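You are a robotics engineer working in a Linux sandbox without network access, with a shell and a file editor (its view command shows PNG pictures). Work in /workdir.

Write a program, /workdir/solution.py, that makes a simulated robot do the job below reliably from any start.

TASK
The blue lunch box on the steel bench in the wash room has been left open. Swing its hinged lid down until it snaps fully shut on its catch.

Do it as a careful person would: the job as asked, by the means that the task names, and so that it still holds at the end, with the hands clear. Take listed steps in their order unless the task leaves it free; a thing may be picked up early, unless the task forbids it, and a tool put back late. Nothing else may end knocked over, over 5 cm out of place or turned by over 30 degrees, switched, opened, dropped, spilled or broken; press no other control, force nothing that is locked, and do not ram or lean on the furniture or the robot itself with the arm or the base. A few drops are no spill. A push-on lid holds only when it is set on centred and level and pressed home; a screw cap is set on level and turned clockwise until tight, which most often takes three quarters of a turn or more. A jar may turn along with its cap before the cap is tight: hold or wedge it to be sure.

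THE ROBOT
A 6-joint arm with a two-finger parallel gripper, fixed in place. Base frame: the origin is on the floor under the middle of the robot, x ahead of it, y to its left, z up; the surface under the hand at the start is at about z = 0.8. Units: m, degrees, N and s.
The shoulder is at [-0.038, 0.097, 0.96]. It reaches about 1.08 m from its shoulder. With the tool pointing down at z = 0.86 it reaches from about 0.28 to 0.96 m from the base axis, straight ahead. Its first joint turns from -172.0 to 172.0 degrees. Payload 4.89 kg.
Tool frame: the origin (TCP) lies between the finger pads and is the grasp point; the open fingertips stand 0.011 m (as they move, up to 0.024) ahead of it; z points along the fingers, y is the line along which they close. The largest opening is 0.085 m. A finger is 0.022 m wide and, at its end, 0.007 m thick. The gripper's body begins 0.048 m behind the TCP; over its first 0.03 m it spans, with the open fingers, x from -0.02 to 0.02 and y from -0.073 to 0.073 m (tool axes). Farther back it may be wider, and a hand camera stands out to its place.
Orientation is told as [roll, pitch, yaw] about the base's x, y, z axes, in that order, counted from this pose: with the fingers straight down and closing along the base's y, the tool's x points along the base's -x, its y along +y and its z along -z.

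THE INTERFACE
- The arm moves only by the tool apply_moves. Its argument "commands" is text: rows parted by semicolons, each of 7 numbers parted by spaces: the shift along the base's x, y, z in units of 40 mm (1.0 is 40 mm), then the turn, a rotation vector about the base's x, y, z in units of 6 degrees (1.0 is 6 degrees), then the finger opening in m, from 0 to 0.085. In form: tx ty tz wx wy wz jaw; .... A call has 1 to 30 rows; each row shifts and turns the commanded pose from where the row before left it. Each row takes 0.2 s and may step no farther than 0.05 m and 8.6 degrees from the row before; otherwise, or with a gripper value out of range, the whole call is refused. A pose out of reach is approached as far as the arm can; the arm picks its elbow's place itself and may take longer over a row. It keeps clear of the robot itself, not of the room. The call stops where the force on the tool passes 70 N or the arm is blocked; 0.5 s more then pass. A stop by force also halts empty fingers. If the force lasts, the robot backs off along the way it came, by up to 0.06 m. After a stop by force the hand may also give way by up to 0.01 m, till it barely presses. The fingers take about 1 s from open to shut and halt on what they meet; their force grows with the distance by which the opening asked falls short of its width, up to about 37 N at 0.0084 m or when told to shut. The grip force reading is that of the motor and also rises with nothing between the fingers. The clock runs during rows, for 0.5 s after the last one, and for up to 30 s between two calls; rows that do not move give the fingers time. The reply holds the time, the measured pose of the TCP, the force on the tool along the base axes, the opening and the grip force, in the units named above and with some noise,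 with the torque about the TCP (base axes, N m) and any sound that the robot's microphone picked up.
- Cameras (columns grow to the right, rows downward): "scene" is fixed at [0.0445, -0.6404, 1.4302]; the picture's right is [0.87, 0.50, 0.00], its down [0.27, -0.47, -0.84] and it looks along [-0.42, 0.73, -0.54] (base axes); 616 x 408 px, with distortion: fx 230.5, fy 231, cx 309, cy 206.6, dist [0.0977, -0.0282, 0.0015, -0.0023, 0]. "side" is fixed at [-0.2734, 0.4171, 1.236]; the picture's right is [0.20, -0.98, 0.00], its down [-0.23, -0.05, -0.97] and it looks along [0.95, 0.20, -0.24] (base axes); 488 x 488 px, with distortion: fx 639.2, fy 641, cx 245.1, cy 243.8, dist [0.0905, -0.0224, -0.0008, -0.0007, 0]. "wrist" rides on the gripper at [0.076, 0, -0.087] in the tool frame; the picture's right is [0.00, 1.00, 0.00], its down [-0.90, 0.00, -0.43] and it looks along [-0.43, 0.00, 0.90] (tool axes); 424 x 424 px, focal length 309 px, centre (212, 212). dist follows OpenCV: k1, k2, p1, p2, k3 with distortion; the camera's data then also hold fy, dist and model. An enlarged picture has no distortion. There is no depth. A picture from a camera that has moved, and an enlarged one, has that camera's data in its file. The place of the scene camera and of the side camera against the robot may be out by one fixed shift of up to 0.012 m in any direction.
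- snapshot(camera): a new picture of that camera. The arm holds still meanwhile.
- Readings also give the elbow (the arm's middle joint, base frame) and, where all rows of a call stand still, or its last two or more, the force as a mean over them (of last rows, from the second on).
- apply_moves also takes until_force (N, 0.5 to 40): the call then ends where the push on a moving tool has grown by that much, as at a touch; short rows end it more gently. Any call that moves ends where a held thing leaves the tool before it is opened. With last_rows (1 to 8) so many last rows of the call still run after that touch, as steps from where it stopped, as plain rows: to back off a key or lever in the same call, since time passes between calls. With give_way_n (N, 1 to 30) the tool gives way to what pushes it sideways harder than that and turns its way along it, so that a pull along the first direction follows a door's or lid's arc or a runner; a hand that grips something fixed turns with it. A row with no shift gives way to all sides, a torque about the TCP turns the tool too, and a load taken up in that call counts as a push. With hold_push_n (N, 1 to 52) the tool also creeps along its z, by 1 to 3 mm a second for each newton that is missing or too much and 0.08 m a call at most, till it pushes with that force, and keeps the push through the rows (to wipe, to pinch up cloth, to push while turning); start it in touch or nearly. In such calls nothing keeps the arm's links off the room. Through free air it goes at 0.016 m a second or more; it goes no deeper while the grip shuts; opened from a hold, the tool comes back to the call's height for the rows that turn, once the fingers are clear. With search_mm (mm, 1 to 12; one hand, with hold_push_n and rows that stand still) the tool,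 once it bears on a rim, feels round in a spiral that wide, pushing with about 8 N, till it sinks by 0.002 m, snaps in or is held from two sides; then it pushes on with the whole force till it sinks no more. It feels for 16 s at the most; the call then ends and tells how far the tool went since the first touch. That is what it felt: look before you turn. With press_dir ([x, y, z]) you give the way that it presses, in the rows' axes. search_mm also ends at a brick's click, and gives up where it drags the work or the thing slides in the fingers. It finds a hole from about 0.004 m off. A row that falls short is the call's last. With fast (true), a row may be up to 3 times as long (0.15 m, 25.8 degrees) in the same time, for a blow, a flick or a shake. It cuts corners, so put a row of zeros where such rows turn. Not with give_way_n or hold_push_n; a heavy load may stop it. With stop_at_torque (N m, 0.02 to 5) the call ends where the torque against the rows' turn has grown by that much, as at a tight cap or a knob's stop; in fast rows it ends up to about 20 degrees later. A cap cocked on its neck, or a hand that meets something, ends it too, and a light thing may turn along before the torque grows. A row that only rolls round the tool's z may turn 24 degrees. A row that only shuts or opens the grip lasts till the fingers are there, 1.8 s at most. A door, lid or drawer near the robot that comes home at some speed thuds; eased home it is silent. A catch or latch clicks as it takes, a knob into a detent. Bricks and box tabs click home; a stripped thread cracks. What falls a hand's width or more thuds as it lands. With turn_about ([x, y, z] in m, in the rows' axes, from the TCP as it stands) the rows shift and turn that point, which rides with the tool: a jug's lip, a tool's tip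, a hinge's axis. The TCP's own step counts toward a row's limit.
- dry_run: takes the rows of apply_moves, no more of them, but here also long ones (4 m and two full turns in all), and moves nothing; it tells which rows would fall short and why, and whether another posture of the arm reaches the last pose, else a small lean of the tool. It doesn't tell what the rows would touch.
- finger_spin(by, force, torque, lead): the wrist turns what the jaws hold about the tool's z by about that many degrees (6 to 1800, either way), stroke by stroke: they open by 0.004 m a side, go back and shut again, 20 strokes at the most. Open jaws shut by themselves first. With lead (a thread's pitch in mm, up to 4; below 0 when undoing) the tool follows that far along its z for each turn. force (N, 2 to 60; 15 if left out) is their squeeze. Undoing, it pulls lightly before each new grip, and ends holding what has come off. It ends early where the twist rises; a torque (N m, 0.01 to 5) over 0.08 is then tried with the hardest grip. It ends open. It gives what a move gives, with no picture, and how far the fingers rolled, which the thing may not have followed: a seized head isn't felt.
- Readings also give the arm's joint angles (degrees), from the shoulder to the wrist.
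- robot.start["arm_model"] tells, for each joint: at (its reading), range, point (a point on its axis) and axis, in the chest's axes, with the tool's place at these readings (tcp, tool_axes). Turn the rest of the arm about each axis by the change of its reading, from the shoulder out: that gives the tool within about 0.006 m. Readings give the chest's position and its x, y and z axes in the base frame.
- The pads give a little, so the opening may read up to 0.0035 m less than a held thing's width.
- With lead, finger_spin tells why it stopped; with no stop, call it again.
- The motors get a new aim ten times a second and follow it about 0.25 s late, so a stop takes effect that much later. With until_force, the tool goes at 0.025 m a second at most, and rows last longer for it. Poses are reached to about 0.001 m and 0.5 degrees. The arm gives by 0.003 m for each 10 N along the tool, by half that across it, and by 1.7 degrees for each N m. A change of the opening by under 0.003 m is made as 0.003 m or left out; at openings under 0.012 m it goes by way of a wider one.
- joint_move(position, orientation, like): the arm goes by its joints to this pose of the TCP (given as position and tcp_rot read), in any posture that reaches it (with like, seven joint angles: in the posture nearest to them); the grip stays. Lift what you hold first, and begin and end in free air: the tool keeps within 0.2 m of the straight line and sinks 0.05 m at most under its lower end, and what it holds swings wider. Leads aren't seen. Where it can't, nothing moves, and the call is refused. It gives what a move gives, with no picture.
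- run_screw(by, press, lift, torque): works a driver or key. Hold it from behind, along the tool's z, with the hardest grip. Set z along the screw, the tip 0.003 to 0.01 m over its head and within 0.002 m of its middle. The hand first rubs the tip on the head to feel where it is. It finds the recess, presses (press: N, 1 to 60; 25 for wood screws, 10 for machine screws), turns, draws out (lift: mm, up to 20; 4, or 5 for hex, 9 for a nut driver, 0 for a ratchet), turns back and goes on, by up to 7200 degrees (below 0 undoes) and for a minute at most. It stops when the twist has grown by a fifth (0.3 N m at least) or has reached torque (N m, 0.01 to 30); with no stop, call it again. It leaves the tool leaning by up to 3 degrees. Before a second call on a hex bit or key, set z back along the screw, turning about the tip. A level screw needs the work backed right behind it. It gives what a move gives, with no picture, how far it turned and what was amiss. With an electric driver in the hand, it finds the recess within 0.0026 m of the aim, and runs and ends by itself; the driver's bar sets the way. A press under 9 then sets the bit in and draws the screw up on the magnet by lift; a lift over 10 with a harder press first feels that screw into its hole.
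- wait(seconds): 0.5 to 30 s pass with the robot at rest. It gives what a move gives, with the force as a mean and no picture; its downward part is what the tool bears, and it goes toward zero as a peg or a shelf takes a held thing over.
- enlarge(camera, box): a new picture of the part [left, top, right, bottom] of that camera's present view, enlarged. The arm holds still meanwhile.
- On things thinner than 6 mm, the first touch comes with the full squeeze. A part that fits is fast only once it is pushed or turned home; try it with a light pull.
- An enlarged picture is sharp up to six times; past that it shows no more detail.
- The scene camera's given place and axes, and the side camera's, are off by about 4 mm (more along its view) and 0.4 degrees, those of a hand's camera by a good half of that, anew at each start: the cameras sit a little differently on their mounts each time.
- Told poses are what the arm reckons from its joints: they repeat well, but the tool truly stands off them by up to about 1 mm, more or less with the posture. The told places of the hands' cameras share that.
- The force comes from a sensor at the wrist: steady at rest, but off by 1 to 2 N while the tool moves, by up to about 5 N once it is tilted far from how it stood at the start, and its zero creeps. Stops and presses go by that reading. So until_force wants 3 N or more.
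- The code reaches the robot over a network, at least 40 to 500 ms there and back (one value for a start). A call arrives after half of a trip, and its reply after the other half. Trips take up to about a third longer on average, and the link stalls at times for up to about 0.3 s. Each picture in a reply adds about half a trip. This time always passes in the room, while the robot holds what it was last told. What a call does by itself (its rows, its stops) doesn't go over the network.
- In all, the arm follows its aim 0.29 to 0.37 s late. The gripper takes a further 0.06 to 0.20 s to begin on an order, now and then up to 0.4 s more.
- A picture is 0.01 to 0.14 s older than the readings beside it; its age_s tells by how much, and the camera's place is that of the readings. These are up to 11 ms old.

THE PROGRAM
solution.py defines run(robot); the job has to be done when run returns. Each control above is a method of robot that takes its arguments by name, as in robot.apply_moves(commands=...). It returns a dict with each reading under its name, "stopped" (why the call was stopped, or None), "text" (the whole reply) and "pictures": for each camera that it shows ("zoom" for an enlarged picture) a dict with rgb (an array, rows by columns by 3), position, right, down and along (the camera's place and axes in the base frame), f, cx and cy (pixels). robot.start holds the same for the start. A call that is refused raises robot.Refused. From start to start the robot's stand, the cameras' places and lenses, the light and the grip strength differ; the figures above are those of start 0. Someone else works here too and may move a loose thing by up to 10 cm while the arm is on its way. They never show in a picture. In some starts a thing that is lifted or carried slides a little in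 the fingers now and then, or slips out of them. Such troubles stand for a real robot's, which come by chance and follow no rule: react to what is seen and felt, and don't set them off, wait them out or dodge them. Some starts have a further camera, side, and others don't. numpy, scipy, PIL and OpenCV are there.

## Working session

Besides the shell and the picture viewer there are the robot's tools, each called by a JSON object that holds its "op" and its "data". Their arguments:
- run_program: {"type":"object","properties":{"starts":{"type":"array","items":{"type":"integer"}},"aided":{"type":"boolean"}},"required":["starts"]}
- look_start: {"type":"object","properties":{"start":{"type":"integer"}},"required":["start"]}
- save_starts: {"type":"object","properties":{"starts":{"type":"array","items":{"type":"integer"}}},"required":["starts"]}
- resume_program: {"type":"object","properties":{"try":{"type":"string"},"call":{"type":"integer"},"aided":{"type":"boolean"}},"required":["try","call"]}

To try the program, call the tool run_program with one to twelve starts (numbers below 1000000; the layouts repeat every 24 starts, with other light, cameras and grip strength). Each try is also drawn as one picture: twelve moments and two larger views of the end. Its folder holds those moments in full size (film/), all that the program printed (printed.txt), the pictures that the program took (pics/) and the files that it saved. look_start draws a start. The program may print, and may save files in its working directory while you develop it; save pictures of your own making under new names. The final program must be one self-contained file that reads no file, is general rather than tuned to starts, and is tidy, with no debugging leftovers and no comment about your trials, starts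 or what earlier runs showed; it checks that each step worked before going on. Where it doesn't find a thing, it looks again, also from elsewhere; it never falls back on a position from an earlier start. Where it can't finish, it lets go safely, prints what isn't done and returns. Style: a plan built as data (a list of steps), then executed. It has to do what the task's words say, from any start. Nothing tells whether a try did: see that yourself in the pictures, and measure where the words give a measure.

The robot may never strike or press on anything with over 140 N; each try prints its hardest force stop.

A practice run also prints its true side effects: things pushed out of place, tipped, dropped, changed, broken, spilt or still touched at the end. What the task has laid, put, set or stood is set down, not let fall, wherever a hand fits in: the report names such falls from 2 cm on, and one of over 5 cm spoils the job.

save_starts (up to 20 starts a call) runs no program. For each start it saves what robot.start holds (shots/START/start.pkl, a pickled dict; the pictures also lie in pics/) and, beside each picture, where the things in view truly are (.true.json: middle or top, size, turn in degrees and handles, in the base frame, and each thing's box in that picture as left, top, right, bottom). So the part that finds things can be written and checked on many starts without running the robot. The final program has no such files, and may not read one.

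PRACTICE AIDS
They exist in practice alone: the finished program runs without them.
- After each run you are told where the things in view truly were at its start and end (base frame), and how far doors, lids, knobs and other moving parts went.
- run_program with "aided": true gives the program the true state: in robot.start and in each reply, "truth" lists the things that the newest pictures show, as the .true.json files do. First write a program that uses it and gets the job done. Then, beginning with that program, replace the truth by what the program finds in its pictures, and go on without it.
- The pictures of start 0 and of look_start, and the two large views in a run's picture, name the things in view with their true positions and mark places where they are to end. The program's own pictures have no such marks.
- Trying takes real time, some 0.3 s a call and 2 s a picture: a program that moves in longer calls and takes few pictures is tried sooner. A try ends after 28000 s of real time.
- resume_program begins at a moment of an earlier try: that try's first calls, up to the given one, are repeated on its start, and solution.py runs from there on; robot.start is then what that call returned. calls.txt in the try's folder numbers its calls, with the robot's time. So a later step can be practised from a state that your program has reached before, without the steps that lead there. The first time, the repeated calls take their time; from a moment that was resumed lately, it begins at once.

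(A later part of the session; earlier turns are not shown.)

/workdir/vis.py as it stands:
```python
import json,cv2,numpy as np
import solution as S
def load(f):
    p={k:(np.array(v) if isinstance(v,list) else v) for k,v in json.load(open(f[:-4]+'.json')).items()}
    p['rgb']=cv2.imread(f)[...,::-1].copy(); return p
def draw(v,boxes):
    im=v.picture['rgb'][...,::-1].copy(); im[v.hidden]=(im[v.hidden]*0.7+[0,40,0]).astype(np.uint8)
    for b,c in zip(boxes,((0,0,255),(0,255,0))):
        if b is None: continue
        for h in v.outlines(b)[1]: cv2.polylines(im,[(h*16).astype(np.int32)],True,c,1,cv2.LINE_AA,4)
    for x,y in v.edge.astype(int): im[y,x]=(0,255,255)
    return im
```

{"op": "run_program", "data": {"starts": [15,16,17,18,19,21,22,20,32], "aided": true}}

```text
start 15: the program ran to its end; ended at 56 s after 61 calls; force stops 0; side effects: locker lunch box was pushed out of place; picture: runs/011_start15/film.png
truly, at the start (base frame, m): lunch box lid middle [0.43, 0.804, 0.921], turned to 75.0 degrees (shut 0.0, open 105.0); flour scoop middle [-0.03, 0.59, 0.821], turned 0.0 degrees
truly, at the end (base frame, m): lunch box lid middle [0.437, 0.939, 0.91], turned to 105.0 degrees (shut 0.0, open 105.0); lunch box middle [0.432, 0.828, 0.822], turned -3.0 degrees; spray bottle trigger middle [0.163, 0.95, 1.025], turned to -0.0 degrees (shut 0.0, open 20.0); spray bottle middle [0.2, 0.95, 0.935], turned 0.0 degrees
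truly, parts that move: lunch box lid turns from 0 (shut) to 105 (open) degrees: 75 at the start, 75 to 105 on the way, 105 at the end; spray bottle trigger turns from 0 (shut) to 20 (open) degrees: -0 at the start, -0 to -0 on the way, -0 at the end
CASE far
   [measured [0.4274, 0.7348, 0.8054, 0.1261, 73.1129, 0.9709] ]
   [measured [0.4279, 0.7315, 0.8011, 0.1477, 75.431, 0.9687] ]
Done: find the lunch box.
Done: HARNESS.
   [confirm moved 0.1598 overlap 0.837 area 42206]
Failed to reach behind the lid: the box is not where it was measured.
   [measured [0.4293, 0.8263, 0.8076, -2.6844, 90.4915, 0.959] ]
   [measured [0.4296, 0.8286, 0.806, -2.6267, 102.9436, 0.9704] ]
Done: find the lunch box.
Done: HARNESS.
Failed to reach behind the lid: the arm does not reach there.
   [measured [0.4294, 0.8282, 0.8047, -2.6498, 101.2682, 0.9724] ]
Done: find the lunch box.
Done: HARNESS.
Failed to reach behind the lid: the arm does not reach there.
   [measured [0.4294, 0.828, 0.8044, -2.6019, 101.5165, 0.9722] ]
Done: find the lunch box.
Done: HARNESS.
Failed to reach behind the lid: the arm does not reach there.
   [measured [0.4295, 0.8282, 0.8042, -2.668, 101.247, 0.9718] ]
Done: find the lunch box.
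Done: HARNESS.
Failed to reach behind the lid: the arm does not reach there.
   [measured [0.4295, 0.8281, 0.8046, 357.3293, 101.1395, 0.9716] ]
Done: find the lunch box.
Done: HARNESS.
Failed to reach behind the lid: the arm does not reach there.
   [measured [0.4295, 0.8281, 0.8048, -2.6446, 101.2888, 0.9737] ]
Done: find the lunch box.
Done: HARNESS.
Failed to reach behind the lid: the arm does not reach there.
   [measured [0.4296, 0.8282, 0.8045, 357.3376, 101.2885, 0.9726] ]
Done: find the lunch box.
Done: HARNESS.
Failed to reach behind the lid: the arm does not reach there.
Not done: reach behind the lid; swing the lid down; see that the lid is down; press the lid onto its catch; feel that the catch holds; draw back and see that the box is shut.

start 16: the program ran to its end; ended at 81 s after 56 calls; force stops 0; side effects: none; picture: runs/011_start16/film.png
truly, at the start (base frame, m): lunch box lid middle [0.43, 0.804, 0.921], turned to 75.0 degrees (shut 0.0, open 105.0)
truly, at the end (base frame, m): lunch box lid middle [0.432, 0.769, 0.867], turned to -0.0 degrees (shut 0.0, open 105.0); lunch box middle [0.431, 0.771, 0.822], turned 16.0 degrees; spray bottle trigger middle [0.163, 0.95, 1.025], turned to -0.0 degrees (shut 0.0, open 20.0); spray bottle middle [0.2, 0.95, 0.935], turned 0.0 degrees
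truly, parts that move: lunch box lid turns from 0 (shut) to 105 (open) degrees: 75 at the start, -0 to 105 on the way, -0 at the end; spray bottle trigger turns from 0 (shut) to 20 (open) degrees: -0 at the start, -0 to -0 on the way, -0 at the end
CASE left
   [measured [0.4298, 0.7275, 0.8054, 0.122, 75.4049, 0.9756] ]
   [measured [0.4305, 0.7273, 0.8047, -0.0062, 75.4172, 0.9695] ]
Done: find the lunch box.
Done: HARNESS.
   [confirm moved 0.1233 overlap 0.877 area 29839]
Failed to reach behind the lid: the box is not where it was measured.
   [measured [0.4265, 0.7852, 0.8076, 16.3782, 99.3218, 0.9661] ]
   [measured [0.4264, 0.7875, 0.8072, 16.2498, 104.0097, 0.9702] ]
Done: find the lunch box.
Done: HARNESS.
   [confirm moved 0.0057 overlap 0.925 area 1635]
   [confirm moved 0.0046 overlap 0.975 area 1500]
Done: reach behind the lid.
Done: swing the lid down.
   [measured [0.4309, 0.7674, 0.8048, 16.3409, 2.1035, 0.9826] ]
   [measured [0.4312, 0.7672, 0.8038, 16.3982, 4.5605, 0.9726] ]
Done: see that the lid is down.
   [confirm moved 0.0021 overlap 0.994 area 76752]
   [push 12 0.8821 [-0.4 -0.6 11.2] False ]
   [push 22 0.8809 [-1.6 -4.8 20.8] False ]
   [push 32 0.8772 [-0.9 -5.  31. ] True ]
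Done: press the lid onto its catch.
   [slope 0.0001 ]
Done: feel that the catch holds.
   [measured [0.4315, 0.7681, 0.8063, 16.5045, -0.1637, 0.9764] ]
Done: draw back and see that the box is shut.
The lunch box is shut on its catch and the hand is clear.

start 17: the program ran to its end; ended at 146 s after 83 calls; force stops 0; side effects: locker lunch box was pushed out of place; picture: runs/011_start17/film.png
truly, at the start (base frame, m): lunch box lid middle [0.43, 0.804, 0.921], turned to 75.0 degrees (shut 0.0, open 105.0); flour scoop middle [-0.03, 0.59, 0.821], turned 0.0 degrees; tongs middle [0.056, 0.765, 0.815], turned 0.0 degrees; hand towel middle [-0.33, 0.631, 0.803], its own corners [[-0.406, 0.519, 0.801], [-0.4, 0.518, 0.803], [-0.402, 0.527, 0.805], [-0.404, 0.528, 0.807]], 27% lying open; spray bottle trigger middle [0.163, 0.95, 1.025], turned to -0.0 degrees (shut 0.0, open 20.0)
truly, at the end (base frame, m): lunch box lid middle [0.397, 0.65, 0.867], turned to -0.0 degrees (shut 0.0, open 105.0); lunch box middle [0.398, 0.653, 0.822], turned -16.0 degrees
truly, parts that move: lunch box lid turns from 0 (shut) to 105 (open) degrees: 75 at the start, -0 to 105 on the way, -0 at the end; spray bottle trigger turns from 0 (shut) to 20 (open) degrees: -0 at the start, -0 to -0 on the way, -0 at the end
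CASE right
   [measured [0.43, 0.7268, 0.8033, 360.3639, 75.6211, 0.9793] ]
   [measured [0.4297, 0.7273, 0.803, 0.2137, 75.4883, 0.9637] ]
Done: find the lunch box.
Done: HARNESS.
   [confirm moved 0.1199 overlap 0.911 area 29302]
Failed to reach behind the lid: the box is not where it was measured.
   [measured [0.4339, 0.7832, 0.8062, -16.0213, 99.7315, 0.9639] ]
   [measured [0.4344, 0.7847, 0.8071, 344.1172, 103.6581, 0.9665] ]
Done: find the lunch box.
Done: HARNESS.
   [confirm moved 0.0000 overlap 0.000 area 0]
Failed to reach behind the lid: the box is not where it was measured.
   [measured [0.4344, 0.7843, 0.8065, -15.8842, 102.936, 0.9694] ]
Done: find the lunch box.
Done: HARNESS.
Done: reach behind the lid.
Failed to swing the lid down: the hand did not arrive (stopped in row 19: the force on the tool changed by as much as was asked; the commanded pose now lies on the row's line, as far along as the tool got).
   [measured [0.3981, 0.6497, 0.8026, 343.9648, 104.0363, 0.9608] ]
   [measured [0.3971, 0.6481, 0.806, -15.9903, 104.3538, 0.9686] ]
Done: find the lunch box.
Done: HARNESS.
   [confirm moved 0.0019 overlap 0.895 area 859]
   [confirm moved 0.0033 overlap 0.754 area 308]
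Failed to reach behind the lid: the box is not where it was measured.
   [measured [0.3971, 0.6478, 0.8053, 344.025, 103.028, 0.9742] ]
Done: find the lunch box.
Done: HARNESS.
Done: reach behind the lid.
Done: swing the lid down.
   [measured [0.3965, 0.6485, 0.8041, 343.7448, 2.1152, 0.9739] ]
Done: see that the lid is down.
   [confirm moved 0.0020 overlap 0.994 area 86699]
   [push 12 0.8813 [-2.2 -1.6 11.5] False ]
   [push 22 0.877 [-1.5 -5.  17.1] True ]
Done: press the lid onto its catch.
   [slope 0.0002 ]
Done: feel that the catch holds.
   [measured [0.3972, 0.6491, 0.8032, 343.6536, 0.2744, 0.9767] ]
Done: draw back and see that the box is shut.
The lunch box is shut on its catch and the hand is clear.

start 18: the program ran to its end; ended at 88 s after 53 calls; force stops 0; side effects: locker lunch box was pushed out of place; picture: runs/011_start18/film.png
truly, at the start (base frame, m): lunch box lid middle [0.43, 0.804, 0.921], turned to 75.0 degrees (shut 0.0, open 105.0)
truly, at the end (base frame, m): lunch box lid middle [0.43, 0.646, 0.867], turned to -0.0 degrees (shut 0.0, open 105.0); lunch box middle [0.43, 0.649, 0.822], turned -1.0 degrees
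truly, parts that move: lunch box lid turns from 0 (shut) to 105 (open) degrees: 75 at the start, -0 to 105 on the way, -0 at the end; spray bottle trigger turns from 0 (shut) to 20 (open) degrees: -0 at the start, -0 to -0 on the way, -0 at the end
CASE near
   [measured [0.4301, 0.7285, 0.8024, -0.1429, 75.2998, 0.9709] ]
   [measured [0.43, 0.7288, 0.8023, -0.1711, 75.4246, 0.9684] ]
Done: find the lunch box.
Done: HARNESS.
   [confirm moved 0.0403 overlap 0.000 area 0]
Failed to reach behind the lid: the box is not where it was measured.
   [measured None ]
   [measured [0.4301, 0.6468, 0.8027, -0.8862, 104.3181, 0.9732] ]
   [measured [0.4299, 0.6459, 0.8036, -0.9613, 102.8814, 0.9711] ]
Done: find the lunch box.
Done: HARNESS.
   [confirm moved 0.0042 overlap 0.913 area 920]
   [confirm moved 0.0043 overlap 0.801 area 346]
Done: reach behind the lid.
Done: swing the lid down.
   [measured [0.43, 0.6465, 0.8024, -0.9646, 2.0575, 0.9691] ]
Done: see that the lid is down.
   [confirm moved 0.0014 overlap 0.994 area 85338]
   [push 12 0.8806 [-2.4 -2.4 12.2] False ]
   [push 22 0.8764 [-4.1 -5.6 17.7] True ]
Done: press the lid onto its catch.
   [slope -0.0002 ]
Done: feel that the catch holds.
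   [measured [0.43, 0.6468, 0.8023, -0.8775, -0.8644, 0.9744] ]
Done: draw back and see that the box is shut.
The lunch box is shut on its catch and the hand is clear.

start 19: the program ran to its end; ended at 191 s after 103 calls; force stops 0; side effects: locker lunch box tipped; locker lunch box was pushed out of place; picture: runs/011_start19/film.png
truly, at the start (base frame, m): lunch box lid middle [0.43, 0.804, 0.921], turned to 75.0 degrees (shut 0.0, open 105.0)
truly, at the end (base frame, m): lunch box lid middle [0.299, 0.68, 0.836], turned to 105.0 degrees (shut 0.0, open 105.0); lunch box middle [0.252, 0.548, 0.862], turned -20.0 degrees; spray bottle trigger middle [0.163, 0.95, 1.025], turned to -0.0 degrees (shut 0.0, open 20.0); tongs middle [0.056, 0.765, 0.815], turned 0.0 degrees; spray bottle middle [0.2, 0.95, 0.935], turned 0.0 degrees
truly, parts that move: lunch box lid turns from 0 (shut) to 105 (open) degrees: 75 at the start, 75 to 105 on the way, 105 at the end; spray bottle trigger turns from 0 (shut) to 20 (open) degrees: -0 at the start, -0 to -0 on the way, -0 at the end
area 16693]
Failed to reach behind the lid: the box is not where it was measured.
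   [measured [0.3312, 0.7664, 0.8086, -19.9278, 102.9867, 0.9681] ]
   [measured [0.329, 0.7668, 0.8086, 339.9739, 103.8176, 0.9693] ]
Done: find the lunch box.
Done: HARNESS.
   [confirm moved 0.0042 overlap 0.934 area 2027]
   [confirm moved 0.0039 overlap 0.980 area 1530]
Done: reach behind the lid.
Done: swing the lid down.
   [measured [0.297, 0.6735, 0.8115, 160.903, 135.1753, 0.9015] ]
   [measured [0.2977, 0.6807, 0.8079, 163.3205, 130.9608, 0.9348] ]
Failed to see that the lid is down: the lid still stands at 131 degrees.
   [measured [0.2983, 0.6828, 0.8068, 164.2575, 128.6838, 0.929] ]
Done: find the lunch box.
Done: HARNESS.
   [confirm moved 0.0273 overlap 0.954 area 46027]
Failed to reach behind the lid: the box is not where it was measured.
   [measured [0.2982, 0.6824, 0.8072, 164.2902, 127.9451, 0.9311] ]
Done: find the lunch box.
Done: HARNESS.
Done: reach behind the lid.
Done: swing the lid down.
   [measured [0.2984, 0.6827, 0.8083, 164.7677, 127.6088, 0.9238] ]
Failed to see that the lid is down: the lid still stands at 128 degrees.
   [measured [0.2987, 0.6818, 0.8057, 163.8687, 128.7158, 0.9292] ]
Done: find the lunch box.
Done: HARNESS.
Done: reach behind the lid.
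Done: swing the lid down.
   [measured [0.2995, 0.6819, 0.8065, 163.6275, 128.8858, 0.9278] ]
Failed to see that the lid is down: the lid still stands at 129 degrees.
   [measured [0.2988, 0.6827, 0.8065, 164.0641, 128.5429, 0.9279] ]
Done: find the lunch box.
Done: HARNESS.
Done: reach behind the lid.
Done: swing the lid down.
   [measured [0.2987, 0.6824, 0.8081, 164.426, 127.6397, 0.9258] ]
Failed to see that the lid is down: the lid still stands at 128 degrees.
   [measured [0.2987, 0.6823, 0.8065, 164.0074, 128.5955, 0.9315] ]
Done: find the lunch box.
Done: HARNESS.
Done: reach behind the lid.
Done: swing the lid down.
   [measured [0.2988, 0.6822, 0.8066, 163.8837, 128.8987, 0.9291] ]
Failed to see that the lid is down: the lid still stands at 129 degrees.
   [measured [0.2986, 0.6828, 0.8086, 164.7767, 127.2545, 0.9267] ]
Done: find the lunch box.
Done: HARNESS.
Done: reach behind the lid.
Done: swing the lid down.
   [measured [0.2987, 0.6824, 0.8073, 164.3761, 127.8624, 0.9287] ]
Failed to see that the lid is down: the lid still stands at 128 degrees.
Not done: see that the lid is down; press the lid onto its catch; feel that the catch holds; draw back and see that the box is shut.

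start 21: the program ran to its end; ended at 75 s after 49 calls; force stops 0; side effects: locker lunch box was pushed out of place; picture: runs/011_start21/film.png
truly, at the start (base frame, m): lunch box lid middle [0.43, 0.804, 0.921], turned to 75.0 degrees (shut 0.0, open 105.0)
truly, at the end (base frame, m): lunch box lid middle [0.423, 0.794, 0.867], turned to -0.0 degrees (shut 0.0, open 105.0); lunch box middle [0.422, 0.796, 0.822], turned 11.0 degrees; spray bottle trigger middle [0.163, 0.95, 1.025], turned to -0.0 degrees (shut 0.0, open 20.0); spray bottle middle [0.2, 0.95, 0.935], turned 0.0 degrees
truly, parts that move: lunch box lid turns from 0 (shut) to 105 (open) degrees: 75 at the start, -0 to 75 on the way, -0 at the end; spray bottle trigger turns from 0 (shut) to 20 (open) degrees: -0 at the start, -0 to -0 on the way, -0 at the end
CASE late
   [measured [0.4295, 0.7306, 0.8084, -0.0567, 75.1557, 0.9711] ]
   [measured [0.4295, 0.7308, 0.8078, -0.0164, 75.2658, 0.9668] ]
Done: find the lunch box.
   [confirm moved 0.0018 overlap 0.971 area 3924]
   [confirm moved 0.0014 overlap 0.970 area 4784]
Done: reach behind the lid.
Done: swing the lid down.
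   [measured [0.4296, 0.7304, 0.811, -0.0225, -0.2769, 0.975] ]
Done: see that the lid is down.
Done: HARNESS.
   [confirm moved 0.0678 overlap 0.980 area 66305]
Failed to press the lid onto its catch: the box is not where it was measured.
   [measured [0.4221, 0.7951, 0.8113, 10.5645, 2.0992, 0.9791] ]
   [measured [0.422, 0.797, 0.8087, 10.7285, 1.6124, 0.9721] ]
Done: find the lunch box.
Done: HARNESS.
   [confirm moved 0.0014 overlap 0.992 area 82186]
   [push 12 0.8782 [ 2.3 -3.2  8.6] True ]
Done: press the lid onto its catch.
   [slope -0.0003 ]
Done: feel that the catch holds.
   [measured [0.4224, 0.7967, 0.8087, 10.7074, -0.8134, 0.9754] ]
Done: draw back and see that the box is shut.
The lunch box is shut on its catch and the hand is clear.

start 22: the program ran to its end; ended at 94 s after 57 calls; force stops 0; side effects: none; picture: runs/011_start22/film.png
truly, at the start (base frame, m): lunch box lid middle [0.43, 0.804, 0.921], turned to 75.0 degrees (shut 0.0, open 105.0)
truly, at the end (base frame, m): lunch box lid middle [0.43, 0.728, 0.867], turned to -0.0 degrees (shut 0.0, open 105.0); lunch box middle [0.43, 0.731, 0.822], turned 0.0 degrees; spray bottle trigger middle [0.163, 0.95, 1.025], turned to -0.0 degrees (shut 0.0, open 20.0)
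truly, parts that move: lunch box lid turns from 0 (shut) to 105 (open) degrees: 75 at the start, -0 to 105 on the way, -0 at the end; spray bottle trigger turns from 0 (shut) to 20 (open) degrees: -0 at the start, -0 to -0 on the way, -0 at the end
CASE wide
   [measured [0.4302, 0.7297, 0.8046, 0.5463, 75.0209, 0.9694] ]
   [measured [0.4298, 0.7306, 0.8036, 0.5171, 75.2668, 0.968] ]
Done: find the lunch box.
Done: HARNESS.
   [confirm moved 0.0490 overlap 0.931 area 9505]
Failed to reach behind the lid: the box is not where it was measured.
   [measured [0.4296, 0.7293, 0.8052, 0.6319, 102.4792, 0.9708] ]
Done: find the lunch box.
Done: HARNESS.
   [confirm moved 0.0040 overlap 0.899 area 579]
   [confirm moved 0.0034 overlap 0.669 area 111]
Failed to reach behind the lid: the box is not where it was measured.
   [measured [0.4299, 0.7298, 0.8062, 0.7563, 102.5855, 0.9727] ]
Done: find the lunch box.
Done: HARNESS.
Done: reach behind the lid.
Done: swing the lid down.
   [measured [0.4295, 0.7302, 0.8064, 0.4392, 0.9835, 0.9778] ]
Done: see that the lid is down.
   [confirm moved 0.0017 overlap 0.993 area 85630]
   [push 12 0.881 [-1.5 -3.6 10.5] False ]
   [push 22 0.877 [-0.8 -1.4 20.7] True ]
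Done: press the lid onto its catch.
   [slope -0.0004 ]
Done: feel that the catch holds.
   [measured [0.4295, 0.7304, 0.8053, 0.5303, -0.8683, 0.9745] ]
Done: draw back and see that the box is shut.
The lunch box is shut on its catch and the hand is clear.

start 20: the program ran to its end; ended at 81 s after 40 calls; force stops 0; side effects: none; picture: runs/011_start20/film.png
truly, at the start (base frame, m): lunch box lid middle [0.43, 0.804, 0.921], turned to 75.0 degrees (shut 0.0, open 105.0); flour scoop middle [-0.03, 0.59, 0.821], turned 0.0 degrees
truly, at the end (base frame, m): lunch box lid middle [0.43, 0.727, 0.867], turned to -0.0 degrees (shut 0.0, open 105.0); lunch box middle [0.43, 0.73, 0.822], turned 0.0 degrees; spray bottle trigger middle [0.163, 0.95, 1.025], turned to -0.0 degrees (shut 0.0, open 20.0)
truly, parts that move: lunch box lid turns from 0 (shut) to 105 (open) degrees: 75 at the start, -0 to 75 on the way, -0 at the end; spray bottle trigger turns from 0 (shut) to 20 (open) degrees: -0 at the start, -0 to -0 on the way, -0 at the end
CASE sweep
   [measured [0.4278, 0.7295, 0.811, -0.6249, 74.3953, 0.9626] ]
   [measured [0.4317, 0.7311, 0.8081, -0.0276, 75.4698, 0.9739] ]
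Done: find the lunch box.
   [confirm moved 0.0019 overlap 0.962 area 3779]
   [confirm moved 0.0012 overlap 0.964 area 5168]
Done: reach behind the lid.
Done: swing the lid down.
   [measured [0.4316, 0.7311, 0.8097, -0.0581, 1.6936, 0.9725] ]
Done: see that the lid is down.
   [confirm moved 0.0019 overlap 0.992 area 85598]
   [push 12 0.8815 [-1.5 -3.1 11.3] False ]
   [push 22 0.8777 [-2.2 -7.8 17. ] True ]
Done: press the lid onto its catch.
   [slope -0.0001 ]
Done: feel that the catch holds.
   [measured [0.4319, 0.7311, 0.8089, -0.046, -0.3889, 0.9755] ]
Done: draw back and see that the box is shut.
The lunch box is shut on its catch and the hand is clear.

start 32: the program ran to its end; ended at 81 s after 47 calls; force stops 0; side effects: none; picture: runs/011_start32/film.png
truly, at the start (base frame, m): lunch box lid middle [0.43, 0.804, 0.921], turned to 75.0 degrees (shut 0.0, open 105.0)
truly, at the end (base frame, m): lunch box lid middle [0.43, 0.727, 0.867], turned to -0.0 degrees (shut 0.0, open 105.0); lunch box middle [0.43, 0.73, 0.822], turned 0.0 degrees; spray bottle trigger middle [0.163, 0.95, 1.025], turned to -0.0 degrees (shut 0.0, open 20.0)
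truly, parts that move: lunch box lid turns from 0 (shut) to 105 (open) degrees: 75 at the start, -0 to 75 on the way, -0 at the end; tumble dryer program dial turns from 0 (shut) to 315 (open) degrees: 0 at the start, 0 to 0 on the way, 0 at the end; tumble dryer water tank slides from 0 (shut) to 200 (open) mm: 0 at the start, 0 to 0 on the way, 0 at the end; spray bottle trigger turns from 0 (shut) to 20 (open) degrees: -0 at the start, -0 to -0 on the way, -0 at the end
CASE noside
   [measured None ]
   [measured [1.1868, -0.3263, 0.8661, -177.451, -3.9896, 0.9352] ]
Looking elsewhere: the arm does not reach there.
   [measured [0.429, 0.7295, 0.8085, -0.015, 75.072, 0.9676] ]
   [measured [0.4291, 0.7289, 0.8107, 0.0081, 75.3554, 0.9685] ]
Done: find the lunch box.
   [confirm moved 0.0015 overlap 0.957 area 3842]
   [confirm moved 0.0022 overlap 0.961 area 5161]
Done: reach behind the lid.
Done: swing the lid down.
   [measured [0.4289, 0.7294, 0.8093, 0.054, 2.5626, 0.9759] ]
Done: see that the lid is down.
   [confirm moved 0.0017 overlap 0.993 area 82885]
   [push 12 0.8799 [ 1.1 -0.5 10.7] False ]
   [push 22 0.8762 [-1.2 -5.  21.2] True ]
Done: press the lid onto its catch.
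   [slope 0.0 ]
Done: feel that the catch holds.
   [measured [0.4289, 0.7292, 0.8092, 0.0169, 0.1118, 0.9771] ]
Done: draw back and see that the box is shut.
The lunch box is shut on its catch and the hand is clear.
```

```bash
cd /workdir; cat runs/011_start19/printed.txt | head -22 | cut -c1-160; ls runs/011_start19/film runs/011_start17/film | tr '\n' ' '; echo; sed -n 15,45p runs/011_start19/calls.txt | tr '\n' ';'; echo; sed -n 15,50p runs/011_start17/calls.txt | tr '\n' ';'; python3 - <<'E'
from vis import *
import glob
for r in ('011_start19','011_start17','011_start16','011_start22'):
    print(r,[(f[-13:-10],round(float(np.degrees(np.arcsin(load(f)['along'][1])))+25.5),load(f)['position'][2].item()) for f in sorted(glob.glob(f'runs/{r}/pics/*wrist.png'))[2:13]])
E
```

```text
CASE bottle
   [measured [0.4304, 0.733, 0.8061, -0.1768, 74.9754, 0.9711] ]
   [measured [0.4295, 0.7327, 0.8052, -0.0888, 75.3354, 0.9659] ]
Done: find the lunch box.
Done: HARNESS.
   [confirm moved 0.0983 overlap 0.977 area 16693]
Failed to reach behind the lid: the box is not where it was measured.
   [measured [0.3312, 0.7664, 0.8086, -19.9278, 102.9867, 0.9681] ]
   [measured [0.329, 0.7668, 0.8086, 339.9739, 103.8176, 0.9693] ]
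Done: find the lunch box.
Done: HARNESS.
   [confirm moved 0.0042 overlap 0.934 area 2027]
   [confirm moved 0.0039 overlap 0.980 area 1530]
Done: reach behind the lid.
Done: swing the lid down.
   [measured [0.297, 0.6735, 0.8115, 160.903, 135.1753, 0.9015] ]
   [measured [0.2977, 0.6807, 0.8079, 163.3205, 130.9608, 0.9348] ]
Failed to see that the lid is down: the lid still stands at 131 degrees.
   [measured [0.2983, 0.6828, 0.8068, 164.2575, 128.6838, 0.929] ]
Done: find the lunch box.
Done: HARNESS.
   [confirm moved 0.0273 overlap 0.954 area 46027]
runs/011_start17/film: 00_0s.png 01_8s.png 02_24s.png 03_35s.png 04_46s.png 05_57s.png 06_70s.png 07_83s.png 08_105s.png 09_119s.png 10_133s.png 11_146s.png  runs/011_start19/film: 00_0s.png 01_5s.png 02_16s.png 03_29s.png 04_50s.png 05_62s.png 06_89s.png 07_108s.png 08_122s.png 09_140s.png 10_167s.png 11_191s.png 
15 24.4 s snapshot;16 26.2 s apply_moves;17 26.5 s dry_run;18 28.6 s apply_moves;19 28.8 s snapshot;20 29.6 s dry_run;21 31.1 s apply_moves;22 31.3 s snapshot;23 32.1 s dry_run;24 32.4 s dry_run;25 34.9 s apply_moves;26 35.1 s snapshot;27 39.0 s apply_moves;28 39.2 s snapshot;29 49.9 s apply_moves;30 52.2 s apply_moves;31 52.4 s dry_run;32 53.8 s apply_moves;33 54.0 s snapshot;34 54.9 s dry_run;35 56.5 s apply_moves;36 56.8 s snapshot;37 57.6 s dry_run;38 58.9 s apply_moves;39 59.1 s snapshot;40 59.9 s dry_run;41 61.8 s apply_moves;42 62.0 s snapshot;43 63.9 s apply_moves;44 64.2 s dry_run;45 66.0 s apply_moves;
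15 27.3 s apply_moves;16 27.6 s snapshot;17 29.5 s apply_moves;18 29.9 s dry_run;19 32.2 s apply_moves;20 32.5 s snapshot;21 33.6 s dry_run;22 35.2 s apply_moves;23 35.6 s snapshot;24 36.7 s dry_run;25 37.1 s dry_run;26 37.5 s dry_run;27 40.1 s apply_moves;28 40.5 s snapshot;29 42.2 s apply_moves;30 43.4 s apply_moves;31 44.7 s apply_moves;32 45.9 s apply_moves;33 46.3 s dry_run;34 48.8 s apply_moves;35 49.2 s snapshot;36 50.2 s dry_run;37 50.6 s dry_run;38 51.0 s dry_run;39 53.6 s apply_moves;40 57.4 s apply_moves;41 65.0 s apply_moves;42 67.0 s apply_moves;43 67.4 s dry_run;44 69.0 s apply_moves;45 69.4 s snapshot;46 70.4 s dry_run;47 72.3 s apply_moves;48 72.6 s snapshot;49 73.6 s dry_run;50 76.4 s apply_moves;011_start19 [('006', 25, 1.2447), ('010', 25, 1.3148), ('019', 25, 1.171), ('024', 25, 1.2448), ('027', 25, 1.3137), ('032', 35, 1.1716), ('034', 35, 1.1065), ('040', 25, 1.2448), ('044', 25, 1.3143), ('047', 25, 1.2439), ('051', 25, 1.1421)]
011_start17 [('008', 25, 1.2449), ('011', 25, 1.3145), ('019', 25, 1.1694), ('024', 25, 1.2452), ('028', 25, 1.3148), ('033', 45, 1.1678), ('042', 25, 1.244), ('055', 25, 1.2442), ('059', 24, 1.3137), ('063', 25, 1.1676), ('065', 25, 1.1035)]
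011_start16 [('006', 25, 1.2444), ('010', 25, 1.3148), ('018', 25, 1.1712), ('022', 25, 1.2458), ('026', 25, 1.3143), ('030', 35, 1.1702), ('033', 35, 1.1056), ('039', 25, 1.2443), ('042', 25, 1.3148), ('046', 25, 1.0399), ('067', 25, 1.244)]
011_start22 [('006', 25, 1.2448), ('010', 25, 1.314), ('018', 25, 1.1695), ('023', 25, 1.2449), ('026', 25, 1.1679), ('029', 25, 1.1013), ('037', 25, 1.2446), ('047', 25, 1.2445), ('051', 25, 1.0358), ('071', 25, 1.245)]
```

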